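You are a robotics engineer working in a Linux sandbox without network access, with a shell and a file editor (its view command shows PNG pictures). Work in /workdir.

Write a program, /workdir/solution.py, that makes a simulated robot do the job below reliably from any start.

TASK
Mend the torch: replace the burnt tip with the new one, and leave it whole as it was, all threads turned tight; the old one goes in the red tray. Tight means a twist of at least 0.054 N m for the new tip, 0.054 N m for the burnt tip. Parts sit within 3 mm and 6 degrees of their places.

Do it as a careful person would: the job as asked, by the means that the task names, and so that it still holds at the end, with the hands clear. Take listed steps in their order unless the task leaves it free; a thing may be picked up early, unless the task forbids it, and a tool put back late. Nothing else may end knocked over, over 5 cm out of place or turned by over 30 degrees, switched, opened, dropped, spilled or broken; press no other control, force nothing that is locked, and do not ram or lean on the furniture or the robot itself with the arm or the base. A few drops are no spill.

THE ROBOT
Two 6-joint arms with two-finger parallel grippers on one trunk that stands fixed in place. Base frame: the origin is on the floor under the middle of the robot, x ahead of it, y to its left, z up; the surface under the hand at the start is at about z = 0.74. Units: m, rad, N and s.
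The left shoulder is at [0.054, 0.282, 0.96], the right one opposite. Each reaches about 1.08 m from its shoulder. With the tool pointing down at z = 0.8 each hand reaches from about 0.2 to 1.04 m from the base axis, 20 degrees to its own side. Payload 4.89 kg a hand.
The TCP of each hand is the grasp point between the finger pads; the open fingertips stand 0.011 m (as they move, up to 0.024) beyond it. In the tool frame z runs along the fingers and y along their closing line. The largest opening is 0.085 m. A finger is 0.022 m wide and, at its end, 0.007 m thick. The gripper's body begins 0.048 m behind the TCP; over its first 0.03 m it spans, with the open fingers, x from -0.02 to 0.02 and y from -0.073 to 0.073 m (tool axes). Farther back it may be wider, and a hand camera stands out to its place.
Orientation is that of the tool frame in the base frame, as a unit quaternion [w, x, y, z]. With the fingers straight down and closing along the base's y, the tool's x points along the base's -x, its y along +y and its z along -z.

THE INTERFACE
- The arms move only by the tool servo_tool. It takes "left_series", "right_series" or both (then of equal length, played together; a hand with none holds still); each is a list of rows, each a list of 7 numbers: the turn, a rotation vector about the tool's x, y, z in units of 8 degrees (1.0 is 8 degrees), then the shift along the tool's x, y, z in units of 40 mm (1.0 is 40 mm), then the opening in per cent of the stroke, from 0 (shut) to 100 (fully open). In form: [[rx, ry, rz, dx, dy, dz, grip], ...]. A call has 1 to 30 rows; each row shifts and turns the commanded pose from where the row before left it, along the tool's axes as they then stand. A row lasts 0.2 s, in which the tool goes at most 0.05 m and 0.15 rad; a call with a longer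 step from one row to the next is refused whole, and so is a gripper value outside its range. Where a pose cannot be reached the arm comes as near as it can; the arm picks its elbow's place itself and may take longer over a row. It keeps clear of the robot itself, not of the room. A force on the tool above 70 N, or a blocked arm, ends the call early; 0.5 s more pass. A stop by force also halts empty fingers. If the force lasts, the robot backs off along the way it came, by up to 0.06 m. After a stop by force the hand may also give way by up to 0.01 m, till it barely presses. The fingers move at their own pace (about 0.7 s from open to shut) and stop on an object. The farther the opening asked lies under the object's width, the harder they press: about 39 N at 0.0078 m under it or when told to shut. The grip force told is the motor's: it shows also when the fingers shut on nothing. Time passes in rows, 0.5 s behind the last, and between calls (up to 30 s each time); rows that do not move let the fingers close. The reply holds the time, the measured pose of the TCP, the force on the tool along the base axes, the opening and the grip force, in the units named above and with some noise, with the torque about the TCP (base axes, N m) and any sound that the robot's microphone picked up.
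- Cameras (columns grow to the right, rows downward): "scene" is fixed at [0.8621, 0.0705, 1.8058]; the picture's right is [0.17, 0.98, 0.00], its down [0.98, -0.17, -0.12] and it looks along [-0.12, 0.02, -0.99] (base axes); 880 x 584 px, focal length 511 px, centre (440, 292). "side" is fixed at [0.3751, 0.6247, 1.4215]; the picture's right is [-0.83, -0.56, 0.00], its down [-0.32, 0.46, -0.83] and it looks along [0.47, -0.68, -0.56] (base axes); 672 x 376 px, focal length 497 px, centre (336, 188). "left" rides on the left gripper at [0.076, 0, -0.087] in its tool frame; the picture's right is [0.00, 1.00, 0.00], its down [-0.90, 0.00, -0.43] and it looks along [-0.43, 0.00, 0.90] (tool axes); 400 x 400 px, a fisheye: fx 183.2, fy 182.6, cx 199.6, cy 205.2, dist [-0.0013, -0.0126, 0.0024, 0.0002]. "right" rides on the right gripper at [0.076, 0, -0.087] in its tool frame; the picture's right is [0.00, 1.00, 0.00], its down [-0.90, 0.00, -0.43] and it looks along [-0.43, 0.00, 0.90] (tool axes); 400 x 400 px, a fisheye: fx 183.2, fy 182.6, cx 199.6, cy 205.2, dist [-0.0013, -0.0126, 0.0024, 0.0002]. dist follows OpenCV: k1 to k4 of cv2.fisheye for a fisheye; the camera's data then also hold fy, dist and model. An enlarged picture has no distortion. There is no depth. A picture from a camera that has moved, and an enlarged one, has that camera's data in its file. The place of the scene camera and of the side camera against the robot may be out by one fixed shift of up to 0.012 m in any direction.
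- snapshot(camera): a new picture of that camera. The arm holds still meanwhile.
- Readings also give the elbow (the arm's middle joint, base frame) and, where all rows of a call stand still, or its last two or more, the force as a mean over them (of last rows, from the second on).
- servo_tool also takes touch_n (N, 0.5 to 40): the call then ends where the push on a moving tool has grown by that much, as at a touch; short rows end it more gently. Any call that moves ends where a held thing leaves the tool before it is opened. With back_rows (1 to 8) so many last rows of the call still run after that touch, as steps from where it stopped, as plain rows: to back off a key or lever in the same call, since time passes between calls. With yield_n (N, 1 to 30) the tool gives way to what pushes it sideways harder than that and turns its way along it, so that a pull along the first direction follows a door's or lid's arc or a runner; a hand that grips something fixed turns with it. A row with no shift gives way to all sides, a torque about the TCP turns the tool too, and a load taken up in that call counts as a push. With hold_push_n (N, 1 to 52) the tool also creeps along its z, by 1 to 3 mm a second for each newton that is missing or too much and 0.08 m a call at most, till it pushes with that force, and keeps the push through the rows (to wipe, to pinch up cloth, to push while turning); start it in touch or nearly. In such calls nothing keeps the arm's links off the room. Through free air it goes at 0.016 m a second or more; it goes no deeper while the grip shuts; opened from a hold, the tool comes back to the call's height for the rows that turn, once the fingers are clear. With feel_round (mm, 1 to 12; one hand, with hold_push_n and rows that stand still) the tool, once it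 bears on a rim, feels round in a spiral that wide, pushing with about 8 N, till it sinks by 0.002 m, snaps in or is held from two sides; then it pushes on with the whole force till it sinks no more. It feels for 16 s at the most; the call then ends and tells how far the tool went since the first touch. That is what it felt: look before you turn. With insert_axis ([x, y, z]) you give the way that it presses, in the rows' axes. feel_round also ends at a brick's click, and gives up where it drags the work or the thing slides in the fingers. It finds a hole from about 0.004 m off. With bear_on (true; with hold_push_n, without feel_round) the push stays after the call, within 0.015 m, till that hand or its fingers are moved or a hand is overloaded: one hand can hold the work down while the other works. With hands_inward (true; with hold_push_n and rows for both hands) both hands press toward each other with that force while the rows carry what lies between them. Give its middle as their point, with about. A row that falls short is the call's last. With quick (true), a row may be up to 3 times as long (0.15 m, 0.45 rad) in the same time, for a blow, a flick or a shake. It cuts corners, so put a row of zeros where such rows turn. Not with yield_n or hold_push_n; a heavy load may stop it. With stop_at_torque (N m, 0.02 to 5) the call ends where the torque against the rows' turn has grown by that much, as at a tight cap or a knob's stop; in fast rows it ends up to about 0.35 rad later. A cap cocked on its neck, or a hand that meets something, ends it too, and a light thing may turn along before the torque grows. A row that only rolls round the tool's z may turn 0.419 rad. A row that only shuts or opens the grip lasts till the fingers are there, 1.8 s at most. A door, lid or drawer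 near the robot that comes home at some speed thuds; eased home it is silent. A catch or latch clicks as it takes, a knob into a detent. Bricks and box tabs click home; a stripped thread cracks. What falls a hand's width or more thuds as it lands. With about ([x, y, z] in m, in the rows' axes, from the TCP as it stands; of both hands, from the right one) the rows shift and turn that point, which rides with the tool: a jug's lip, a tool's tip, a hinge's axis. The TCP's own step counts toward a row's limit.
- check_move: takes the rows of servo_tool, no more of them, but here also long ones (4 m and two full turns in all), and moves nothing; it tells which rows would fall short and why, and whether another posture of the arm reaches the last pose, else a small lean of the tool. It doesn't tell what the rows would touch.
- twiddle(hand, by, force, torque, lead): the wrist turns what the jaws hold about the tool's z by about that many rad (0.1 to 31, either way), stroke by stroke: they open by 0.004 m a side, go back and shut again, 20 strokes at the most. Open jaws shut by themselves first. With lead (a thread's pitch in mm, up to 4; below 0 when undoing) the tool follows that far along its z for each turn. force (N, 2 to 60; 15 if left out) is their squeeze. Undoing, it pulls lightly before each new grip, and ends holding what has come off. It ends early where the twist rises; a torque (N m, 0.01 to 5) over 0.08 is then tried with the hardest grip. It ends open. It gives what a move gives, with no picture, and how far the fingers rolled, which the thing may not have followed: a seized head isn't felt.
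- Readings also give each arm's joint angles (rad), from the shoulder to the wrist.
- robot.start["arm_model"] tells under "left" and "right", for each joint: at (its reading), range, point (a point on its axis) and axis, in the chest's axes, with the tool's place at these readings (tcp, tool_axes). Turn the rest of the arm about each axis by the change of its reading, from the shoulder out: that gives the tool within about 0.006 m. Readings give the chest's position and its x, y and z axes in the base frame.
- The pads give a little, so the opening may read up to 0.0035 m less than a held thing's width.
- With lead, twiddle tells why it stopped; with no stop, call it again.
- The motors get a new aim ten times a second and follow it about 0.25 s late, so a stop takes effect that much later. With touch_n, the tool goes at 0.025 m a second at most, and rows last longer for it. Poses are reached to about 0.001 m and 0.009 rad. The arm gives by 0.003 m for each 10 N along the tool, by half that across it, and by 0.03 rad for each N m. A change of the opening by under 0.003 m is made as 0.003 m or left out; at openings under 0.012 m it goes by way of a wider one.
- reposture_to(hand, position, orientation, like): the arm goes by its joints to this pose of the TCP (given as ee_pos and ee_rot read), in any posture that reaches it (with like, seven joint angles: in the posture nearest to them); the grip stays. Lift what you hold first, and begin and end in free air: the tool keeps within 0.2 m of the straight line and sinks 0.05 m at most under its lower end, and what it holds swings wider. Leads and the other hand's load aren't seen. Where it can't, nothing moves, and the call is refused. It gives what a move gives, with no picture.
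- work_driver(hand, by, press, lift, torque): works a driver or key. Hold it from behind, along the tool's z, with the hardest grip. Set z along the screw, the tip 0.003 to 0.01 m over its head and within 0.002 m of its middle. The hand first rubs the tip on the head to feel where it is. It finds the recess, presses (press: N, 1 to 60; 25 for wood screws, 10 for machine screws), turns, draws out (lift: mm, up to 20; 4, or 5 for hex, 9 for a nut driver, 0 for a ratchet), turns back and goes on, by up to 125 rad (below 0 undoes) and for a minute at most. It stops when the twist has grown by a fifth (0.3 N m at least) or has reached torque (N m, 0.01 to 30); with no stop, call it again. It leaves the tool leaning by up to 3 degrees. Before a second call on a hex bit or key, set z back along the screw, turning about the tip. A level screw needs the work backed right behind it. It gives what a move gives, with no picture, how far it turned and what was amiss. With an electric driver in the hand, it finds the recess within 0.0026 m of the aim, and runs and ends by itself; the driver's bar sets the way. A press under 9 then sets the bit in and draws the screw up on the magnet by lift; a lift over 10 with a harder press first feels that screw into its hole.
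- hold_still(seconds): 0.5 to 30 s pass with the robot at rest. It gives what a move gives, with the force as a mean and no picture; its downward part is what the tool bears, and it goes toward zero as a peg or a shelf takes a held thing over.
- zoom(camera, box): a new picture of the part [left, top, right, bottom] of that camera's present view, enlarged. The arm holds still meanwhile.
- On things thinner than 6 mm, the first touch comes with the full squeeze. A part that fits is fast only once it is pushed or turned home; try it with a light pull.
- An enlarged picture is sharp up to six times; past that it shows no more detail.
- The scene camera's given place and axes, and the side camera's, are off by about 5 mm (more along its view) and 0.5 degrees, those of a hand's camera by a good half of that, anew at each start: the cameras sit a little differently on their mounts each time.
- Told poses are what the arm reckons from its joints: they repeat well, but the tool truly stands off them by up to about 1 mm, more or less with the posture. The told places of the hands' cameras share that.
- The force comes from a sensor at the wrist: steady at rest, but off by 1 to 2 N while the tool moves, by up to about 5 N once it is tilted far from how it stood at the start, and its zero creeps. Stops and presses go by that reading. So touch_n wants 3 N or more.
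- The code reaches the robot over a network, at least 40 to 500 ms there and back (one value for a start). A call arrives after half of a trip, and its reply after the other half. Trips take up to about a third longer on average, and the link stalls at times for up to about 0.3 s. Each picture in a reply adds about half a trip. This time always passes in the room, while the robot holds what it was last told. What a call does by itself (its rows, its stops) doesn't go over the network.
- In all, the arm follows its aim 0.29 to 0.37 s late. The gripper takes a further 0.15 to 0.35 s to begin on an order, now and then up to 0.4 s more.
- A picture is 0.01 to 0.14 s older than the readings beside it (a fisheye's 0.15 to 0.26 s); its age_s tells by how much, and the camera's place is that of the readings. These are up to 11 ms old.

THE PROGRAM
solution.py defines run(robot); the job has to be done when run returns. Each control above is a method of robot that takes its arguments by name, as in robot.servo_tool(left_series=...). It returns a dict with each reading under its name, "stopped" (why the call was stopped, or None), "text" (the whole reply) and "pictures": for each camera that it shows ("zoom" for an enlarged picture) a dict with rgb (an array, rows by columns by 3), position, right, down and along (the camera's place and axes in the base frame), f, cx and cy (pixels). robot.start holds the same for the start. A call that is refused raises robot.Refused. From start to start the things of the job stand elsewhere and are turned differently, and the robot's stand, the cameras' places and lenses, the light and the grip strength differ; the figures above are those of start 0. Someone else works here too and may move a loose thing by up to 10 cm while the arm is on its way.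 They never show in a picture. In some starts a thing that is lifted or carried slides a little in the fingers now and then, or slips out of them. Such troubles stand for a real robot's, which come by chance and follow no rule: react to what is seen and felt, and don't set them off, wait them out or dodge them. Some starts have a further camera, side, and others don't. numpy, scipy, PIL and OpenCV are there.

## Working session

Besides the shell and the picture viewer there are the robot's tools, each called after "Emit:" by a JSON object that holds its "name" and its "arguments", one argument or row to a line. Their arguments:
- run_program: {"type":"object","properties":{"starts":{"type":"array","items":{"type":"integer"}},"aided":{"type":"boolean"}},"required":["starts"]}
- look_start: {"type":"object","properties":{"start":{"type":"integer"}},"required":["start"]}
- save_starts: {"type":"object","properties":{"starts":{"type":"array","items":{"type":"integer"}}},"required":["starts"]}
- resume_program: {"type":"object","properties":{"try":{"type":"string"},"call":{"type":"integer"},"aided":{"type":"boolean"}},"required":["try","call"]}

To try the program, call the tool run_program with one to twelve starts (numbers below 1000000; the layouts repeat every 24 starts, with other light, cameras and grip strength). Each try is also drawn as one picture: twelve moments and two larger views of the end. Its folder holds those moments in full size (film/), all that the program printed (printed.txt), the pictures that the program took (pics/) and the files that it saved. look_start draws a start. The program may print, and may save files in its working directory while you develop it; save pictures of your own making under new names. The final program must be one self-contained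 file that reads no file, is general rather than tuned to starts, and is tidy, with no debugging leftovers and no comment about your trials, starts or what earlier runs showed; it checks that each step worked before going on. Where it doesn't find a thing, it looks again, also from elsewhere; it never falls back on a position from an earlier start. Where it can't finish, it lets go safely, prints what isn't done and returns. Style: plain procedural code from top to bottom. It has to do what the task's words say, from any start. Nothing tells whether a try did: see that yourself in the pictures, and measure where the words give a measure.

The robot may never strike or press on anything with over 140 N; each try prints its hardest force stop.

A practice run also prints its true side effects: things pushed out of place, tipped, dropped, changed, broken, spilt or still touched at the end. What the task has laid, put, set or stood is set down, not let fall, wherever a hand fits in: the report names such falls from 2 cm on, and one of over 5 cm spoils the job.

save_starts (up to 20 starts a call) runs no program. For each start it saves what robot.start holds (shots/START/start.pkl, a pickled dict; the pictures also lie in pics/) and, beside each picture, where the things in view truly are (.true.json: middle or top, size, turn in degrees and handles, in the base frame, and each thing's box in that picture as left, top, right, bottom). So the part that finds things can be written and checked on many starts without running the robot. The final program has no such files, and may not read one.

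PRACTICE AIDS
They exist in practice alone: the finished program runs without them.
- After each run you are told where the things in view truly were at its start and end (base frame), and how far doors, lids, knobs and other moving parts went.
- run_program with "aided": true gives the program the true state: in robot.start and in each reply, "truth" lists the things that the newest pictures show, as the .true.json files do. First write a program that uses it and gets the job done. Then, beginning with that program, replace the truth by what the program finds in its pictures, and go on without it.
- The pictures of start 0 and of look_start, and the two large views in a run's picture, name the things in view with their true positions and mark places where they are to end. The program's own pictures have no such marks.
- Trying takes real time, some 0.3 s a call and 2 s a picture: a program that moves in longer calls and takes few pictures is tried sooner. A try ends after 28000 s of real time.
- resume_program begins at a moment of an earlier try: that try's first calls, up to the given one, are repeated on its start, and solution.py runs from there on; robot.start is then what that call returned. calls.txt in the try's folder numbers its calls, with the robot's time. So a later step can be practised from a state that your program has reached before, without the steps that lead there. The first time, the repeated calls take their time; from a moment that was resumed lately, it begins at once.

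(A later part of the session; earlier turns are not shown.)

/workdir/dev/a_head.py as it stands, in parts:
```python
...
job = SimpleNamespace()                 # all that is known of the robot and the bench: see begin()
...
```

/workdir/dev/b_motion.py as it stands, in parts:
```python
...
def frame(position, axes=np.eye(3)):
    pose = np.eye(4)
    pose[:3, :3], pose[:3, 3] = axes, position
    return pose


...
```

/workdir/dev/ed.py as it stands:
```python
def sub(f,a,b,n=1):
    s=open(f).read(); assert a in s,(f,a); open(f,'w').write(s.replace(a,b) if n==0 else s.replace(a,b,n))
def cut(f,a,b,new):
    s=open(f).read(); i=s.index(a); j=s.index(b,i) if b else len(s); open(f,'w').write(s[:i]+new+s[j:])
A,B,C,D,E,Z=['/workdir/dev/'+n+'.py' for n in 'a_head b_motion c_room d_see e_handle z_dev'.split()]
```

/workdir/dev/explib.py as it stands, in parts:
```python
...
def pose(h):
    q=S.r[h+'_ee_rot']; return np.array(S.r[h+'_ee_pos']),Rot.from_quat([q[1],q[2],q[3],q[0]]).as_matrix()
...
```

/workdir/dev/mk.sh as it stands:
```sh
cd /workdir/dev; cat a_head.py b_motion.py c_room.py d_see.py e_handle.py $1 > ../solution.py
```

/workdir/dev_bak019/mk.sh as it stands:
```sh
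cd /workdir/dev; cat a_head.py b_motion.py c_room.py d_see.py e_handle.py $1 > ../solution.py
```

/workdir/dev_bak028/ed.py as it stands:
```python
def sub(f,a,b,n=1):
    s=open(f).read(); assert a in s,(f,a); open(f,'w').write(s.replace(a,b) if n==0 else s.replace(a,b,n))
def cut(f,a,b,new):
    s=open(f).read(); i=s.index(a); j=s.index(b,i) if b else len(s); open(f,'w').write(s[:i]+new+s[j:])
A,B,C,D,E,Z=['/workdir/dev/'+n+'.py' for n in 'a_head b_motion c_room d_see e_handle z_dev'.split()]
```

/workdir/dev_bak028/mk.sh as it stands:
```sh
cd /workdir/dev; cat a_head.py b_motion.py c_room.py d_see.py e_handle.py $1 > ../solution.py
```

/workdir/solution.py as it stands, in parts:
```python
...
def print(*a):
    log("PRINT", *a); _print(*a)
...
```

Emit:
{"name": "run_program", "arguments": {
  "starts": [40,46,50,51,52,53,54,55,56,57,58,59],
  "aided": true
}}

```text
start 40: the program ran to its end; ended at 1244 s after 465 calls; force stops 0; side effects: none; picture: runs/033_start40/film.png
truly, at the start (base frame, m): new tip middle [0.584, 0.047, 0.746], turned 34.0 degrees; torch shroud middle [0.535, 0.02, 0.87], turned -90.0 degrees; red tray top [0.403, 0.14, 0.744], turned -101.0 degrees; round bush middle [0.525, 0.26, 0.759], turned -90.0 degrees; round bush middle [0.585, 0.26, 0.759], turned -90.0 degrees; upright square tube middle [0.645, 0.345, 0.785], turned -90.0 degrees; square end piece middle [0.545, 0.345, 0.75], turned -90.0 degrees; hexagon boss middle [0.645, 0.26, 0.764], turned -90.0 degrees; red tray middle [0.403, 0.14, 0.755], turned -101.0 degrees; leaflet middle [0.783, -0.021, 0.873], turned -78.0 degrees; slotted foot plate middle [0.605, 0.515, 0.758], turned -90.0 degrees
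truly, at the end (base frame, m): gas diffuser middle [0.535, 0.02, 0.87], turned -109.0 degrees; new tip middle [0.535, 0.02, 0.879], turned 120.0 degrees; torch shroud middle [0.535, 0.02, 0.87], turned -103.0 degrees; burnt tip middle [0.405, 0.139, 0.75], turned 75.0 degrees; red tray top [0.403, 0.14, 0.744], turned -101.0 degrees; round bush middle [0.525, 0.26, 0.759], turned -90.0 degrees; square end piece middle [0.545, 0.345, 0.75], turned -90.0 degrees; red tray middle [0.403, 0.14, 0.755], turned -101.0 degrees
Trying again: the new tip does not go onto the torch
The torch is mended.

start 46: the program ran to its end; ended at 938 s after 367 calls; force stops 0; side effects: none; picture: runs/033_start46/film.png
truly, at the start (base frame, m): new tip middle [0.66, 0.002, 0.746], turned -48.0 degrees; torch shroud middle [0.835, 0.02, 0.87], turned -90.0 degrees; burnt tip middle [0.835, 0.02, 0.879], turned -90.0 degrees; red tray top [0.87, 0.092, 0.744], turned -93.0 degrees
truly, at the end (base frame, m): gas diffuser middle [0.835, 0.02, 0.87], turned -90.0 degrees; new tip middle [0.835, 0.02, 0.879], turned 165.0 degrees; torch shroud middle [0.835, 0.019, 0.87], turned -90.0 degrees; burnt tip middle [0.865, 0.093, 0.75], turned 34.0 degrees; red tray top [0.87, 0.092, 0.744], turned -93.0 degrees
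The torch is mended.

start 50: the program ran to its end; ended at 994 s after 394 calls; force stops 0; side effects: none; picture: runs/033_start50/film.png
truly, at the start (base frame, m): new tip middle [0.721, -0.09, 0.754], turned -162.0 degrees; torch shroud middle [0.685, -0.03, 0.87], turned -90.0 degrees; red tray top [0.763, 0.041, 0.744], turned -144.0 degrees; round bush middle [0.675, 0.21, 0.759], turned -90.0 degrees; square end piece middle [0.695, 0.295, 0.75], turned -90.0 degrees; round bush middle [0.735, 0.21, 0.759], turned -90.0 degrees
truly, at the end (base frame, m): new tip middle [0.685, -0.03, 0.879], turned 150.0 degrees; torch shroud middle [0.685, -0.03, 0.87], turned -120.0 degrees; burnt tip middle [0.765, 0.035, 0.75], turned 69.0 degrees; red tray top [0.763, 0.041, 0.744], turned -144.0 degrees
The torch is mended.

start 51: the program ran to its end; ended at 1004 s after 424 calls; force stops 0; side effects: none; picture: runs/033_start51/film.png
truly, at the start (base frame, m): gas diffuser middle [0.835, 0.02, 0.87], turned -90.0 degrees; new tip middle [0.674, 0.058, 0.746], turned -110.0 degrees; torch shroud middle [0.835, 0.02, 0.87], turned -90.0 degrees; burnt tip middle [0.835, 0.02, 0.879], turned -90.0 degrees; red tray top [0.887, 0.109, 0.744], turned -5.0 degrees
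truly, at the end (base frame, m): gas diffuser middle [0.835, 0.02, 0.87], turned -87.0 degrees; new tip middle [0.835, 0.02, 0.879], turned 125.0 degrees; torch shroud middle [0.835, 0.02, 0.87], turned -165.0 degrees; burnt tip middle [0.888, 0.114, 0.75], turned 132.0 degrees; red tray top [0.887, 0.109, 0.744], turned -5.0 degrees
Trying again: the left arm did not get where it was sent (stopped in row 13 (left hand): the held thing left the tool; the commanded pose is now the measured one)
The torch is mended.

start 52: the program ran to its end; ended at 968 s after 387 calls; force stops 0; side effects: none; picture: runs/033_start52/film.png
truly, at the start (base frame, m): new tip middle [0.583, 0.091, 0.746], turned 22.0 degrees; torch shroud middle [0.585, 0.07, 0.87], turned -90.0 degrees; red tray top [0.47, 0.214, 0.744], turned 91.0 degrees; round bush middle [0.575, 0.31, 0.759], turned -90.0 degrees; red tray middle [0.47, 0.214, 0.755], turned 91.0 degrees; round bush middle [0.635, 0.31, 0.759], turned -90.0 degrees; hexagon boss middle [0.695, 0.31, 0.764], turned -90.0 degrees; square end piece middle [0.595, 0.395, 0.75], turned -90.0 degrees; upright square tube middle [0.695, 0.395, 0.785], turned -90.0 degrees
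truly, at the end (base frame, m): gas diffuser middle [0.585, 0.07, 0.87], turned -90.0 degrees; new tip middle [0.585, 0.07, 0.879], turned 30.0 degrees; torch shroud middle [0.585, 0.07, 0.87], turned -60.0 degrees; burnt tip middle [0.474, 0.217, 0.75], turned 112.0 degrees; red tray top [0.47, 0.214, 0.744], turned 91.0 degrees; red tray middle [0.47, 0.214, 0.755], turned 91.0 degrees; round bush middle [0.575, 0.31, 0.759], turned -90.0 degrees
The torch is mended.

start 53: the program ran to its end; ended at 1094 s after 423 calls; force stops 0; side effects: none; picture: runs/033_start53/film.png
truly, at the start (base frame, m): new tip middle [0.736, -0.065, 0.75], turned 140.0 degrees; torch shroud middle [0.785, 0.02, 0.87], turned -90.0 degrees; burnt tip middle [0.785, 0.02, 0.879], turned -90.0 degrees; red tray top [0.813, 0.158, 0.744], turned 92.0 degrees
truly, at the end (base frame, m): gas diffuser middle [0.786, 0.02, 0.87], turned -90.0 degrees; new tip middle [0.785, 0.02, 0.879], turned -119.0 degrees; torch shroud middle [0.785, 0.02, 0.87], turned -58.0 degrees; burnt tip middle [0.803, 0.165, 0.75], turned -30.0 degrees; red tray top [0.813, 0.158, 0.744], turned 92.0 degrees
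Trying again: the left arm did not get where it was sent (stopped in row 11 (left hand): the held thing left the tool; the commanded pose is now the measured one)
The torch is mended.

start 54: the program ran to its end; ended at 1297 s after 454 calls; force stops 0; side effects: none; picture: runs/033_start54/film.png
truly, at the start (base frame, m): gas diffuser middle [0.835, 0.07, 0.87], turned -90.0 degrees; new tip middle [0.875, -0.02, 0.754], turned -10.0 degrees; torch shroud middle [0.835, 0.07, 0.87], turned -90.0 degrees; burnt tip middle [0.835, 0.07, 0.879], turned -90.0 degrees; red tray top [0.895, 0.19, 0.744], turned -90.0 degrees
truly, at the end (base frame, m): gas diffuser middle [0.835, 0.07, 0.87], turned -90.0 degrees; new tip middle [0.835, 0.07, 0.879], turned -168.0 degrees; torch shroud middle [0.835, 0.07, 0.87], turned -90.0 degrees; burnt tip middle [0.893, 0.191, 0.75], turned 15.0 degrees; red tray top [0.895, 0.19, 0.744], turned -90.0 degrees
Trying again: the fingers missed the diffuser
The torch is mended.

start 55: the program ran to its end; ended at 955 s after 398 calls; force stops 0; side effects: none; picture: runs/033_start55/film.png
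truly, at the start (base frame, m): gas diffuser middle [0.785, 0.02, 0.87], turned -90.0 degrees; new tip middle [0.599, 0.053, 0.746], turned 9.0 degrees; torch shroud middle [0.785, 0.02, 0.87], turned -90.0 degrees; burnt tip middle [0.785, 0.02, 0.879], turned -90.0 degrees; red tray top [0.87, 0.071, 0.744], turned 161.0 degrees; round bush middle [0.775, 0.26, 0.759], turned -90.0 degrees; round bush middle [0.835, 0.26, 0.759], turned -90.0 degrees; square end piece middle [0.795, 0.345, 0.75], turned -90.0 degrees; hexagon boss middle [0.895, 0.26, 0.764], turned -90.0 degrees; upright square tube middle [0.895, 0.345, 0.785], turned -90.0 degrees; red tray middle [0.87, 0.071, 0.755], turned 161.0 degrees
truly, at the end (base frame, m): gas diffuser middle [0.785, 0.019, 0.87], turned -91.0 degrees; new tip middle [0.785, 0.02, 0.879], turned 120.0 degrees; torch shroud middle [0.785, 0.019, 0.87], turned -91.0 degrees; burnt tip middle [0.87, 0.072, 0.75], turned 113.0 degrees; red tray top [0.87, 0.071, 0.744], turned 161.0 degrees
The torch is mended.

start 56: the program ran to its end; ended at 963 s after 377 calls; force stops 0; side effects: none; picture: runs/033_start56/film.png
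truly, at the start (base frame, m): gas diffuser middle [0.835, 0.07, 0.87], turned -90.0 degrees; new tip middle [0.692, 0.081, 0.746], turned 79.0 degrees; torch shroud middle [0.835, 0.07, 0.87], turned -90.0 degrees; burnt tip middle [0.835, 0.07, 0.879], turned -90.0 degrees; red tray top [0.908, 0.14, 0.744], turned 146.0 degrees
truly, at the end (base frame, m): gas diffuser middle [0.834, 0.07, 0.87], turned -91.0 degrees; new tip middle [0.835, 0.07, 0.879], turned -90.0 degrees; torch shroud middle [0.835, 0.07, 0.869], turned -90.0 degrees; burnt tip middle [0.92, 0.15, 0.75], turned -55.0 degrees; red tray top [0.908, 0.14, 0.744], turned 146.0 degrees
The torch is mended.

start 57: the program ran to its end; ended at 941 s after 404 calls; force stops 0; side effects: none; picture: runs/033_start57/film.png
truly, at the start (base frame, m): gas diffuser middle [0.835, 0.12, 0.87], turned -90.0 degrees; new tip middle [0.89, 0.131, 0.746], turned -95.0 degrees; torch shroud middle [0.835, 0.12, 0.87], turned -90.0 degrees; burnt tip middle [0.835, 0.12, 0.879], turned -90.0 degrees; red tray top [0.895, 0.24, 0.744], turned -90.0 degrees; round bush middle [0.825, 0.36, 0.759], turned -90.0 degrees; square end piece middle [0.845, 0.445, 0.75], turned -90.0 degrees
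truly, at the end (base frame, m): gas diffuser middle [0.834, 0.12, 0.87], turned -91.0 degrees; new tip middle [0.835, 0.12, 0.879], turned 120.0 degrees; torch shroud middle [0.835, 0.12, 0.87], turned -60.0 degrees; burnt tip middle [0.88, 0.244, 0.75], turned -42.0 degrees; red tray top [0.895, 0.24, 0.744], turned -90.0 degrees
The torch is mended.

start 58: the program ran to its end; ended at 924 s after 391 calls; force stops 0; side effects: none; picture: runs/033_start58/film.png
truly, at the start (base frame, m): gas diffuser middle [0.835, -0.03, 0.87], turned -90.0 degrees; new tip middle [0.703, 0.044, 0.746], turned -1.0 degrees; torch shroud middle [0.835, -0.03, 0.87], turned -90.0 degrees; burnt tip middle [0.835, -0.03, 0.879], turned -90.0 degrees; red tray top [0.895, 0.09, 0.744], turned -90.0 degrees
truly, at the end (base frame, m): gas diffuser middle [0.835, -0.031, 0.87], turned -78.0 degrees; new tip middle [0.835, -0.03, 0.879], turned -180.0 degrees; torch shroud middle [0.835, -0.03, 0.87], turned -90.0 degrees; burnt tip middle [0.893, 0.097, 0.75], turned 122.0 degrees; red tray top [0.895, 0.09, 0.744], turned -90.0 degrees
The torch is mended.

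start 59: the program ran to its end; ended at 967 s after 412 calls; force stops 0; side effects: none; picture: runs/033_start59/film.png
truly, at the start (base frame, m): gas diffuser middle [0.835, -0.03, 0.87], turned -90.0 degrees; new tip middle [0.759, -0.07, 0.746], turned 94.0 degrees; torch shroud middle [0.835, -0.03, 0.87], turned -90.0 degrees; burnt tip middle [0.835, -0.03, 0.879], turned -90.0 degrees; red tray top [0.895, 0.09, 0.744], turned -90.0 degrees
truly, at the end (base frame, m): gas diffuser middle [0.835, -0.031, 0.87], turned -90.0 degrees; new tip middle [0.835, -0.03, 0.879], turned 150.0 degrees; torch shroud middle [0.835, -0.03, 0.87], turned -90.0 degrees; burnt tip middle [0.889, 0.104, 0.75], turned 110.0 degrees; red tray top [0.895, 0.09, 0.744], turned -90.0 degrees
The torch is mended.
```

```bash
cd /workdir; cut -c1-200 runs/033_start40/log.txt | grep -v "FIT BAD" | grep -B22 -A32 "does not go onto"; echo; for s in 51 53; do cut -c1-170 runs/033_start$s/log.txt | grep -v "FIT BAD\|slide" | grep -B4 -A9 "PRINT Try"; echo; done
```

```text
   717    slide 6.5 score 0.73 bias 3.5
   737 fit burnt tip 0.98 err [-1.1  0.   0.5] yaw -14/75.0 tilt 90/90 at [405. 139. 750.]
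   752 tray moved [0. 0.] err [-1.  1.]
   769 fit new tip 0.97 err [-1.3 -0.1  0. ] yaw -0/60.0 tilt 0/0 at [571.  60. 762.]
   769 install new tip
   769 take new tip
   769    grip left span 0.012 open 0.028 stands True room 3.5 away [ 0.  0. 80.] axis in hand [  -0.   -0. -100.] cpu 1
   778    there new tip 0.95
   793    slide 2.8 score 0.83 bias 0.0
   798    held left new tip gap 0.0124 off(tool) [-1.   0.   0.7] tilt 1/0 tcp [570.   59.9 854.7]
   798    slide 2.5 score 0.92 bias 2.8
   804    held left new tip gap 0.0124 off(tool) [-1.3 -0.2  1.6] tilt 0/1 tcp [533.8  20.1 977.6]
   804    slide 3.5 score 0.90 bias 2.8
   821    stop: servo_tool stopped in row 5 (left hand): it sank and bears again, or is held from two sides; the commanded pose is now the measured one z 0.8989 gap 0.0124
   821    held left new tip gap 0.0124 off(tool) [-1.1  0.   1.9] tilt 0/0 tcp [535.6  21.  898.9]
   821    slide 2.3 score 0.90 bias 2.8
   828    stop: servo_tool stopped in row 5 (left hand): it sank and bears again, or is held from two sides; the commanded pose is now the measured one z 0.8988 gap 0.0124
   828    held left new tip gap 0.0124 off(tool) [-1.2  0.   1.8] tilt 0/0 tcp [535.5  21.1 898.8]
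   828    slide 3.0 score 0.87 bias 2.8
   836    stop: servo_tool stopped in row 5 (left hand): it sank and bears again, or is held from two sides; the commanded pose is now the measured one z 0.8986 gap 0.0124
   836    held left new tip gap 0.0124 off(tool) [-1.1  0.2  1.6] tilt 1/0 tcp [535.3  21.2 898.6]
   836    slide 2.3 score 0.88 bias 2.8
   836 PRINT Trying again: the new tip does not go onto the torch
   842 put_aside new tip
   852    held left new tip gap 0.0124 off(tool) [-1.3 -0.2  1.4] tilt 0/0 tcp [600.6  60.2 826.4]
   852    slide 3.3 score 1.01 bias 2.8
   860    held left new tip gap 0.0124 off(tool) [-1.3  1.   1.6] tilt 0/0 tcp [599.7  60.  776.6]
   860    slide 3.0 score 0.98 bias 2.8
   885 fit new tip 0.95 err [-0.5  0.4  0. ] yaw 180/150.0 tilt 0/0 at [601.  60. 762.]
   885 install new tip
   885 take new tip
   885    grip left span 0.012 open 0.028 stands True room 12.1 away [ 0.  0. 80.] axis in hand [   0.   -0. -100.] cpu 0
   896    there new tip 0.99
   908    slide 2.3 score 0.97 bias 0.0
   914    held left new tip gap 0.0124 off(tool) [-0.6  0.5  0.1] tilt 0/0 tcp [600.4  60.5 855.1]
   914    slide 3.0 score 1.00 bias 2.3
   919    held left new tip gap 0.0124 off(tool) [-0.3  0.5  0.1] tilt 0/0 tcp [534.5  19.7 977.1]
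   919    slide 2.3 score 0.99 bias 2.3
   934    stop: servo_tool stopped in row 5 (left hand): it sank and bears again, or is held from two sides; the commanded pose is now the measured one z 0.8973 gap 0.0124
   934    held left new tip gap 0.0124 off(tool) [-1.   0.5  0.3] tilt 0/0 tcp [533.8  20.1 897.3]
   934    slide 2.3 score 0.96 bias 2.3
  1045    stop: twiddle the twist at the wrist rose to the torque asked for z 0.8921 gap 0.0192
  1062 fit new tip 1.00 err [-0.8 -0.3  0.2] yaw -0/120.0 tilt 0/0 at [535.  20. 879.]
  1076 fit diffuser 0.97 err [-0.9  0.1  0. ] yaw -0/-110.0 tilt 0/0 at [571. 150. 757.]
  1076 install diffuser
  1076 take diffuser
  1076    grip left span 0.02 open 0.036 stands True room 23.3 away [ 0.  0. 80.] axis in hand [   0.   -0. -100.] cpu 0
  1083    there diffuser 1.09
  1098    slide 3.3 score 0.54 bias 0.0
  1103    held left diffuser gap 0.0192 off(tool) [-1.   0.2  0.2] tilt 0/0 tcp [570.  150.3 850.2]
  1103    slide 3.8 score 0.73 bias 3.3
  1109    held left diffuser gap 0.0192 off(tool) [-0.8  0.1  0.5] tilt 0/0 tcp [535.3  19.4 963.5]
  1109    slide 3.0 score 0.73 bias 3.3
  1127    stop: servo_tool stopped in row 5 (left hand): it sank and bears again, or is held from two sides; the commanded pose is now the measured one z 0.8834 gap 0.0192
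  1127    held left diffuser gap 0.0192 off(tool) [-0.2  0.2  0.4] tilt 1/0 tcp [533.6  20.  883.4]

   209    held left shroud gap 0.0269 off(tool) [-0.4  0.3 -0.7] tilt 0/0 tcp [835.6  20.2 956.8]
   209    there diffuser 1.02
   209 put_aside shroud
   216    stop: servo_tool stopped in row 13 (left hand): the held thing left the tool; the commanded pose is now the measured one z 0.8503 gap 0.0
   216 PRINT Trying again: the left arm did not get where it was sent (stopped in row 13 (left hand): the held thing left the tool; the commanded pose is now the measured
   228 fit shroud 0.60 err [ 0.3 -3.2 -0.5] yaw -96/174.0 tilt 90/90 at [692. -67. 754.]
   242 fit shroud 1.04 err [ 0.4  0.6 -0.5] yaw 84/174.0 tilt 90/90 at [692. -67. 754.]
   242 take shroud
   242    grip left span 0.027 open 0.043 stands False room 30.0 away [ 0.  0. 50.] axis in hand [100.   0.   0.] cpu 0
   251    there shroud 1.01
   267    held left shroud gap 0.0269 off(tool) [-1.3 -0.5  0.1] tilt 90/90 tcp [692.4 -67.7 816.6]
   267 put_aside shroud
   272    held left shroud gap 0.0269 off(tool) [-0.9 -0.2  0.1] tilt 90/90 tcp [689.2 -92.1 817.6]
   282    held left shroud gap 0.0269 off(tool) [-1.5  0.2 -0.5] tilt 90/90 tcp [689.7 -92.5 767. ]

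   340    held left shroud gap 0.0267 off(tool) [0.3 0.2 0.4] tilt 0/0 tcp [785.3  20.2 956.9]
   340    there diffuser 1.07
   340 put_aside shroud
   346    stop: servo_tool stopped in row 11 (left hand): the held thing left the tool; the commanded pose is now the measured one z 0.9658 gap 0.0
   346 PRINT Trying again: the left arm did not get where it was sent (stopped in row 11 (left hand): the held thing left the tool; the commanded pose is now the measured
   360 fit shroud 1.04 err [-0.1  0.4 -0.5] yaw 150/-121.0 tilt 90/90 at [586. 131. 754.]
   360 take shroud
   360    grip left span 0.027 open 0.043 stands True room 30.0 away [ 0.  0. 50.] axis in hand [ 71.1   0.  -70.3] cpu 0
   372    there shroud 0.96
   388    held left shroud gap 0.0267 off(tool) [-0.6 -0.5  0.1] tilt 90/90 tcp [580.1 135.1 818.1]
   388 put_aside shroud
   399    held left shroud gap 0.0267 off(tool) [-0.2 -0.1  0.3] tilt 0/0 tcp [614.5 120.1 832.1]
   406    held left shroud gap 0.0267 off(tool) [0.5 0.2 0.4] tilt 0/0 tcp [614.1 119.8 781.6]
   423 fit shroud 1.08 err [0.3 0.4 0.5] yaw -0/-58.0 tilt 0/0 at [599. 120. 774.]
```

```bash
cd /workdir; grep -n "" runs/032_start40/calls.txt | awk '$2>478 && $2<495'; cat > dev/x5.py <<'E'

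def measure_head(shroud):
    job.torch[:2, 3] = 0.535, 0.02
    for part in job.parts[1:3]: part.pose[:2, 3] = 0.535, 0.02
    shroud.pose = frame([0.452, -0.299, 0.74]); job.squint["left"] = np.array([-0.0017, 0.0002, -0.0008]); return True
E
sh dev/mk.sh "z_dev.py x5.py"
```

```text
186:186 478.5 s snapshot
187:187 479.0 s zoom
188:188 482.0 s servo_tool
189:189 482.3 s snapshot
190:190 482.8 s zoom
191:191 483.3 s snapshot
192:192 483.8 s zoom
193:193 486.2 s servo_tool
194:194 489.4 s servo_tool
195:195 491.6 s servo_tool
196:196 492.0 s snapshot
197:197 492.6 s zoom
```

Emit:
{"name": "resume_program", "arguments": {
  "try": "032_start40",
  "call": 195,
  "aided": true
}}

```text
start 40: the program crashed; ended at 492 s after 0 calls; force stops 0; side effects: none; picture: runs/034_start40/film.png
truly, at the start (base frame, m): new tip middle [0.584, 0.047, 0.746], turned 34.0 degrees; torch shroud middle [0.535, 0.02, 0.87], turned -90.0 degrees; red tray top [0.403, 0.14, 0.744], turned -101.0 degrees; round bush middle [0.525, 0.26, 0.759], turned -90.0 degrees; round bush middle [0.585, 0.26, 0.759], turned -90.0 degrees; upright square tube middle [0.645, 0.345, 0.785], turned -90.0 degrees; square end piece middle [0.545, 0.345, 0.75], turned -90.0 degrees; hexagon boss middle [0.645, 0.26, 0.764], turned -90.0 degrees; red tray middle [0.403, 0.14, 0.755], turned -101.0 degrees; leaflet middle [0.783, -0.021, 0.873], turned -78.0 degrees; slotted foot plate middle [0.605, 0.515, 0.758], turned -90.0 degrees
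truly, at the end (base frame, m): new tip middle [0.571, 0.06, 0.762], turned 0.0 degrees; torch shroud middle [0.452, -0.299, 0.774], turned -120.0 degrees; burnt tip middle [0.535, 0.02, 0.879], turned -90.0 degrees; red tray top [0.403, 0.14, 0.744], turned -101.0 degrees; leaflet middle [0.783, -0.021, 0.873], turned -78.0 degrees; red tray middle [0.403, 0.14, 0.755], turned -101.0 degrees
Traceback (most recent call last):
  File "solution.py", line 1265, in run
    DEV.use_truth = bool(robot.start.get("truth")); t0 = time.process_time(); DEV.rng = np.random.default_rng(int(robot.start["pictures"]["scene"]["rgb"].sum()))
                                                                                                                  ~~~~~~~~~~~~~~~~~~~~~~~^^^^^^^^^
KeyError: 'scene'
```

```bash
cd /workdir; python3 - <<'E'
exec(open('/workdir/dev/ed.py').read())
sub(Z,'''DEV.use_truth = bool(robot.start.get("truth"));''','''DEV.use_truth = "truth" in robot.start;''')
sub(Z,'''int(robot.start["pictures"]["scene"]["rgb"].sum())''','''int(1e4 * sum(robot.start["left_ee_pos"] + robot.start["right_ee_pos"]))''')
E
sed -i 's/int(1e4 \* sum(robot.start\["left_ee_pos"\] + robot.start\["right_ee_pos"\]))/int(1e4 * abs(np.sum(robot.start["left_ee_pos"]) + np.sum(robot.start["right_ee_pos"])))/' dev/z_dev.py; sh dev/mk.sh "z_dev.py x5.py"
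```

```text
(no output)
```

Emit:
{"name": "resume_program", "arguments": {
  "try": "032_start40",
  "call": 195,
  "aided": true
}}

```text
start 40: the program ran to its end; ended at 1557 s after 371 calls; force stops 0; side effects: none; picture: runs/035_start40/film.png
truly, at the start (base frame, m): new tip middle [0.584, 0.047, 0.746], turned 34.0 degrees; torch shroud middle [0.535, 0.02, 0.87], turned -90.0 degrees; red tray top [0.403, 0.14, 0.744], turned -101.0 degrees; round bush middle [0.525, 0.26, 0.759], turned -90.0 degrees; round bush middle [0.585, 0.26, 0.759], turned -90.0 degrees; upright square tube middle [0.645, 0.345, 0.785], turned -90.0 degrees; square end piece middle [0.545, 0.345, 0.75], turned -90.0 degrees; hexagon boss middle [0.645, 0.26, 0.764], turned -90.0 degrees; red tray middle [0.403, 0.14, 0.755], turned -101.0 degrees; leaflet middle [0.783, -0.021, 0.873], turned -78.0 degrees; slotted foot plate middle [0.605, 0.515, 0.758], turned -90.0 degrees
truly, at the end (base frame, m): gas diffuser middle [0.535, 0.02, 0.87], turned -65.0 degrees; new tip middle [0.535, 0.02, 0.879], turned -30.0 degrees; torch shroud middle [0.535, 0.02, 0.87], turned -90.0 degrees; burnt tip middle [0.408, 0.145, 0.75], turned -105.0 degrees; red tray top [0.403, 0.14, 0.744], turned -101.0 degrees; round bush middle [0.525, 0.26, 0.759], turned -90.0 degrees; square end piece middle [0.545, 0.345, 0.75], turned -90.0 degrees; red tray middle [0.403, 0.14, 0.755], turned -101.0 degrees
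The torch is mended.
```

```bash
cd /workdir; rm -rf dev_bak035; cp -r dev dev_bak035; sh dev/mk.sh; awk 'length>120{print FILENAME": "FNR": "length}' solution.py; wc -l solution.py; tail -c 200 solution.py | cat -A | tail -3; grep -n -i "truth\|open(\|pickle\|DEV\|trial \|start [0-9]\|debug" solution.py; python3 - <<'E'
import ast,re
src=open('/workdir/solution.py').read(); t=ast.parse(src)
names=[n.name for n in t.body if isinstance(n,(ast.FunctionDef,ast.ClassDef))]+[x.id for n in t.body if isinstance(n,ast.Assign) for tg in n.targets for x in ast.walk(tg) if isinstance(x,ast.Name)]
print("unused:",[n for n in names if len(re.findall(r'\b'+n+r'\b',src))<2])
import builtins,symtable
glob=set(names)|set(dir(builtins))|{a.asname or a.name for n in t.body if isinstance(n,(ast.Import,ast.ImportFrom)) for a in n.names}
def walk(s):
    for y in s.get_symbols():
        if y.is_global() and y.get_name() not in glob: print("undefined",s.get_name(),y.get_name())
    for c in s.get_children(): walk(c)
walk(symtable.symtable(src,'s','exec'))
print("triple blank:", '\n\n\n\n' in src)
E
grep -n "^# ---" -B3 solution.py | head -50
```

```text
1164 solution.py
    except Trouble as trouble:$
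        print(f"Stopped: {trouble}. Not done:", "; ".join(step[0] for step in steps))$
    finish()$
632:    """A function that scores how well the part's outline and colour fit a view, for trial middles and axes."""
unused: []
undefined top height
undefined top half
undefined top weight
triple blank: False
51-    """A step did not work out."""
52-
53-
54:# ---------------------------------------------------------------- poses
--
117-    return -0.0334 + np.sqrt(0.0573 ** 2 - (gap / 2 - 0.0064) ** 2)
118-
119-
120:# ---------------------------------------------------------------- moving
--
194-    play(hand, [np.eye(4)] * 4)
195-
196-
197:# ---------------------------------------------------------------- keeping clear
--
368-    job.busy = hand
369-
370-
371:# ---------------------------------------------------------------- pictures
--
483-    return np.concatenate(lines), np.concatenate([unit(np.gradient(points, axis=0)) for points in lines])
484-
485-
486:# ---------------------------------------------------------------- surveying the bench
--
602-    return at_height(BENCH[peaks][np.argsort(-score[peaks])], 0.01)
603-
604-
605:# ---------------------------------------------------------------- looking closely
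--
767-    job.tray = tray
768-
769-
770:# ---------------------------------------------------------------- handling
--
981-    withdraw(unit(goal.away) * max(0, way - np.linalg.norm(difference(tool(hand), goal.pose)[0])))
982-
983-
984:# ---------------------------------------------------------------- the steps of the job
```

```bash
cd /workdir; sed -i 's/for trial middles and axes/for candidate middles and axes/; s/\btrials\b/tries/g' dev/d_see.py; sed -i 's/\btries\b/guess/g' dev/d_see.py; sed -i 's/\bguess\b/cands/g' dev/d_see.py; sed -i 's/\bcands\b/guesses/g' dev/d_see.py; sh dev/mk.sh; awk 'length>120{print FILENAME": "FNR": "length": "$0}' solution.py; grep -n "guesses" solution.py; diff <(sed 's/\bguesses\b/trials/g' dev/d_see.py) dev_bak035/d_see.py
```

```text
463:        guesses = best + spread * job.random.standard_normal((160, len(best)))
464:        guesses[0] = best
465:        elite = guesses[np.argsort(-score(guesses))[:14]]
474:        guesses = np.array(centre) + np.array(scope) * job.random.uniform(-1, 1, (1000, len(scope)))
475:        best = climb(scores[1], guesses[np.argmax(scores[0](guesses))], np.array(spread))[0]
518:        scores = [lambda guesses, edges=edge_map(view, blur):
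519:                  edge_match(view, edges, points - guesses[:, None], tangents).mean(1) for blur in BLURS]
654:    scores = [lambda guesses, singles=[likeness(part, view, blur) for view in views]:
655:              np.mean([single(guesses[:, :3], axis_of(*guesses[:, 3:].T)) for single in singles], 0) for blur in BLURS]
713:    scores = [lambda guesses, singles=[likeness(shroud, view, blur) for view in views]:
714:              np.mean([single(place + guesses[:, :2] @ np.eye(2, 3) - guesses[:, 2:] @ axes, UP)
262c262
<     """A function that scores how well the part's outline and colour fit a view, for candidate middles and axes."""
---
>     """A function that scores how well the part's outline and colour fit a view, for trial middles and axes."""
```

Emit:
{"name": "run_program", "arguments": {
  "starts": [60,61,62,63,64,65,66,67,68,69,70,71]
}}

```text
start 60: the program ran to its end; ended at 950 s after 360 calls; force stops 0; side effects: none; picture: runs/036_start60/film.png
truly, at the start (base frame, m): new tip middle [0.808, 0.171, 0.746], turned -116.0 degrees; torch shroud middle [0.785, 0.02, 0.87], turned -90.0 degrees; red tray top [0.86, 0.066, 0.744], turned -101.0 degrees
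truly, at the end (base frame, m): gas diffuser middle [0.785, 0.02, 0.87], turned -90.0 degrees; new tip middle [0.785, 0.02, 0.879], turned 90.0 degrees; torch shroud middle [0.785, 0.02, 0.87], turned -90.0 degrees; burnt tip middle [0.865, 0.063, 0.75], turned 39.0 degrees; red tray top [0.86, 0.066, 0.744], turned -101.0 degrees
The torch is mended.

start 61: the program ran to its end; ended at 1060 s after 356 calls; force stops 0; side effects: none; picture: runs/036_start61/film.png
truly, at the start (base frame, m): new tip middle [0.834, 0.003, 0.746], turned 5.0 degrees; torch shroud middle [0.735, 0.02, 0.87], turned -90.0 degrees; burnt tip middle [0.735, 0.02, 0.879], turned -90.0 degrees; red tray top [0.795, 0.14, 0.744], turned -90.0 degrees; round bush middle [0.725, 0.26, 0.759], turned -90.0 degrees; round bush middle [0.785, 0.26, 0.759], turned -90.0 degrees; square end piece middle [0.745, 0.345, 0.75], turned -90.0 degrees; hexagon boss middle [0.845, 0.26, 0.764], turned -90.0 degrees; upright square tube middle [0.845, 0.345, 0.785], turned -90.0 degrees; red tray middle [0.795, 0.14, 0.755], turned -90.0 degrees
truly, at the end (base frame, m): gas diffuser middle [0.735, 0.02, 0.87], turned -120.0 degrees; new tip middle [0.735, 0.02, 0.879], turned -106.0 degrees; torch shroud middle [0.735, 0.02, 0.87], turned -90.0 degrees; burnt tip middle [0.791, 0.139, 0.75], turned -115.0 degrees; red tray top [0.795, 0.14, 0.744], turned -90.0 degrees
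The torch is mended.

start 62: the program ran to its end; ended at 1030 s after 342 calls; force stops 0; side effects: none; picture: runs/036_start62/film.png
truly, at the start (base frame, m): gas diffuser middle [0.785, 0.02, 0.87], turned -90.0 degrees; new tip middle [0.698, 0.041, 0.746], turned -50.0 degrees; torch shroud middle [0.785, 0.02, 0.87], turned -90.0 degrees; burnt tip middle [0.785, 0.02, 0.879], turned -90.0 degrees; red tray top [0.845, 0.14, 0.744], turned -90.0 degrees
truly, at the end (base frame, m): gas diffuser middle [0.786, 0.02, 0.87], turned -90.0 degrees; new tip middle [0.785, 0.02, 0.879], turned -150.0 degrees; torch shroud middle [0.785, 0.02, 0.87], turned -69.0 degrees; burnt tip middle [0.844, 0.145, 0.75], turned -114.0 degrees; red tray top [0.845, 0.14, 0.744], turned -90.0 degrees
The torch is mended.

start 63: the program ran to its end; ended at 885 s after 334 calls; force stops 0; side effects: none; picture: runs/036_start63/film.png
truly, at the start (base frame, m): new tip middle [0.722, 0.024, 0.746], turned -148.0 degrees; torch shroud middle [0.835, 0.07, 0.87], turned -90.0 degrees; burnt tip middle [0.835, 0.07, 0.879], turned -90.0 degrees; red tray top [0.895, 0.19, 0.744], turned -90.0 degrees; round bush middle [0.825, 0.31, 0.759], turned -90.0 degrees; square end piece middle [0.845, 0.395, 0.75], turned -90.0 degrees
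truly, at the end (base frame, m): new tip middle [0.835, 0.07, 0.879], turned 104.0 degrees; torch shroud middle [0.835, 0.07, 0.87], turned -90.0 degrees; burnt tip middle [0.892, 0.185, 0.75], turned -13.0 degrees; red tray top [0.895, 0.19, 0.744], turned -90.0 degrees
The torch is mended.

start 64: the program ran to its end; ended at 1036 s after 358 calls; force stops 0; side effects: none; picture: runs/036_start64/film.png
truly, at the start (base frame, m): new tip middle [0.584, 0.047, 0.746], turned 34.0 degrees; torch shroud middle [0.535, 0.02, 0.87], turned -90.0 degrees; red tray top [0.403, 0.14, 0.744], turned -101.0 degrees; round bush middle [0.585, 0.26, 0.759], turned -90.0 degrees; hexagon boss middle [0.645, 0.26, 0.764], turned -90.0 degrees; round bush middle [0.525, 0.26, 0.759], turned -90.0 degrees; upright square tube middle [0.645, 0.345, 0.785], turned -90.0 degrees; square end piece middle [0.545, 0.345, 0.75], turned -90.0 degrees; red tray middle [0.403, 0.14, 0.755], turned -101.0 degrees; leaflet middle [0.783, -0.021, 0.873], turned -78.0 degrees; slotted foot plate middle [0.605, 0.515, 0.758], turned -90.0 degrees
truly, at the end (base frame, m): gas diffuser middle [0.536, 0.02, 0.87], turned -141.0 degrees; new tip middle [0.535, 0.02, 0.879], turned -29.0 degrees; torch shroud middle [0.536, 0.02, 0.87], turned -90.0 degrees; burnt tip middle [0.408, 0.146, 0.75], turned -104.0 degrees; red tray top [0.403, 0.14, 0.744], turned -101.0 degrees; round bush middle [0.525, 0.26, 0.759], turned -90.0 degrees; square end piece middle [0.545, 0.345, 0.75], turned -90.0 degrees; red tray middle [0.403, 0.14, 0.755], turned -101.0 degrees
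The torch is mended.

start 65: the program ran to its end; ended at 898 s after 345 calls; force stops 0; side effects: none; picture: runs/036_start65/film.png
truly, at the start (base frame, m): new tip middle [0.744, 0.329, 0.746], turned 9.0 degrees; torch shroud middle [0.835, 0.12, 0.87], turned -90.0 degrees; red tray top [0.725, 0.176, 0.744], turned -73.0 degrees
truly, at the end (base frame, m): gas diffuser middle [0.836, 0.12, 0.87], turned -91.0 degrees; new tip middle [0.835, 0.12, 0.879], turned 150.0 degrees; torch shroud middle [0.835, 0.12, 0.869], turned -60.0 degrees; burnt tip middle [0.713, 0.191, 0.75], turned 176.0 degrees; red tray top [0.725, 0.176, 0.744], turned -73.0 degrees
The torch is mended.

start 66: the program ran to its end; ended at 899 s after 333 calls; force stops 0; side effects: none; picture: runs/036_start66/film.png
truly, at the start (base frame, m): new tip middle [0.674, 0.093, 0.746], turned 178.0 degrees; torch shroud middle [0.785, 0.07, 0.87], turned -90.0 degrees; red tray top [0.814, 0.147, 0.744], turned 82.0 degrees; round bush middle [0.775, 0.31, 0.759], turned -90.0 degrees; square end piece middle [0.795, 0.395, 0.75], turned -90.0 degrees; round bush middle [0.835, 0.31, 0.759], turned -90.0 degrees; upright square tube middle [0.895, 0.395, 0.785], turned -90.0 degrees; hexagon boss middle [0.895, 0.31, 0.764], turned -90.0 degrees; slotted foot plate middle [0.855, 0.565, 0.758], turned -90.0 degrees
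truly, at the end (base frame, m): gas diffuser middle [0.785, 0.069, 0.87], turned -90.0 degrees; new tip middle [0.785, 0.07, 0.879], turned -60.0 degrees; torch shroud middle [0.785, 0.069, 0.87], turned -96.0 degrees; burnt tip middle [0.808, 0.145, 0.75], turned 37.0 degrees; red tray top [0.814, 0.147, 0.744], turned 82.0 degrees
The torch is mended.

start 67: the program ran to its end; ended at 1109 s after 365 calls; force stops 0; side effects: none; picture: runs/036_start67/film.png
truly, at the start (base frame, m): new tip middle [0.615, 0.263, 0.746], turned -105.0 degrees; torch shroud middle [0.785, 0.12, 0.87], turned -90.0 degrees; burnt tip middle [0.785, 0.12, 0.879], turned -90.0 degrees; red tray top [0.824, 0.235, 0.744], turned -105.0 degrees
truly, at the end (base frame, m): gas diffuser middle [0.786, 0.12, 0.87], turned -91.0 degrees; new tip middle [0.785, 0.12, 0.879], turned 90.0 degrees; torch shroud middle [0.785, 0.12, 0.87], turned -90.0 degrees; burnt tip middle [0.824, 0.232, 0.75], turned 7.0 degrees; red tray top [0.824, 0.235, 0.744], turned -105.0 degrees
Trying again: the new tip does not show under the hand
The torch is mended.

start 68: the program ran to its end; ended at 1161 s after 366 calls; force stops 0; side effects: none; picture: runs/036_start68/film.png
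truly, at the start (base frame, m): gas diffuser middle [0.785, -0.08, 0.87], turned -90.0 degrees; new tip middle [0.643, -0.118, 0.746], turned -46.0 degrees; torch shroud middle [0.785, -0.08, 0.87], turned -90.0 degrees; burnt tip middle [0.785, -0.08, 0.879], turned -90.0 degrees; red tray top [0.852, 0.014, 0.744], turned 75.0 degrees; round bush middle [0.775, 0.16, 0.759], turned -90.0 degrees
truly, at the end (base frame, m): gas diffuser middle [0.785, -0.08, 0.87], turned -90.0 degrees; new tip middle [0.785, -0.08, 0.879], turned -150.0 degrees; torch shroud middle [0.785, -0.08, 0.87], turned -90.0 degrees; burnt tip middle [0.852, 0.017, 0.75], turned -97.0 degrees; red tray top [0.852, 0.014, 0.744], turned 75.0 degrees
The torch is mended.

start 69: the program ran to its end; ended at 936 s after 357 calls; force stops 0; side effects: none; picture: runs/036_start69/film.png
truly, at the start (base frame, m): gas diffuser middle [0.785, -0.08, 0.87], turned -90.0 degrees; new tip middle [0.795, 0.093, 0.746], turned 35.0 degrees; torch shroud middle [0.785, -0.08, 0.87], turned -90.0 degrees; burnt tip middle [0.785, -0.08, 0.879], turned -90.0 degrees; red tray top [0.863, -0.024, 0.744], turned 87.0 degrees
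truly, at the end (base frame, m): gas diffuser middle [0.785, -0.08, 0.87], turned -76.0 degrees; new tip middle [0.785, -0.08, 0.879], turned -151.0 degrees; torch shroud middle [0.785, -0.08, 0.87], turned -89.0 degrees; burnt tip middle [0.861, -0.021, 0.75], turned 72.0 degrees; red tray top [0.863, -0.024, 0.744], turned 87.0 degrees
The torch is mended.

start 70: the program ran to its end; ended at 904 s after 328 calls; force stops 0; side effects: none; picture: runs/036_start70/film.png
truly, at the start (base frame, m): new tip middle [0.66, 0.002, 0.746], turned -48.0 degrees; torch shroud middle [0.835, 0.02, 0.87], turned -90.0 degrees; red tray top [0.87, 0.092, 0.744], turned -93.0 degrees
truly, at the end (base frame, m): new tip middle [0.835, 0.02, 0.879], turned 158.0 degrees; torch shroud middle [0.835, 0.02, 0.87], turned -90.0 degrees; burnt tip middle [0.863, 0.09, 0.75], turned -147.0 degrees; red tray top [0.87, 0.092, 0.744], turned -93.0 degrees
The torch is mended.

start 71: the program ran to its end; ended at 904 s after 325 calls; force stops 0; side effects: none; picture: runs/036_start71/film.png
truly, at the start (base frame, m): gas diffuser middle [0.735, -0.03, 0.87], turned -90.0 degrees; new tip middle [0.644, -0.007, 0.746], turned 176.0 degrees; torch shroud middle [0.735, -0.03, 0.87], turned -90.0 degrees; burnt tip middle [0.735, -0.03, 0.879], turned -90.0 degrees; red tray top [0.806, 0.056, 0.744], turned 50.0 degrees
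truly, at the end (base frame, m): gas diffuser middle [0.735, -0.03, 0.87], turned -122.0 degrees; new tip middle [0.735, -0.03, 0.879], turned 103.0 degrees; torch shroud middle [0.735, -0.03, 0.87], turned -90.0 degrees; burnt tip middle [0.814, 0.058, 0.75], turned -146.0 degrees; red tray top [0.806, 0.056, 0.744], turned 50.0 degrees
The torch is mended.
```

```bash
cd /workdir; python3 - <<'E'
import cv2,glob,numpy as np
rows=[]
for s in (63,70):
    f=sorted(glob.glob(f'/workdir/runs/036_start{s}/pics/*_zoom.png'))[-12:]
    print(s,[x[-12:-9] for x in f])
    ims=[cv2.resize(cv2.imread(f[i]),(260,260)) for i in (0,1,2,7,10,11)]
    for im,i in zip(ims,(0,1,2,7,10,11)): cv2.putText(im,f"{s} {f[i][-12:-9]}",(3,16),0,0.55,(255,255,255),1)
    rows.append(np.hstack(ims))
cv2.imwrite('/tmp/a.png',np.vstack(rows))
E
```

```text
63 ['330', '335', '339', '342', '345', '348', '354', '357', '360', '367', '372', '375']
70 ['325', '330', '333', '337', '340', '343', '348', '351', '354', '361', '367', '370']
```

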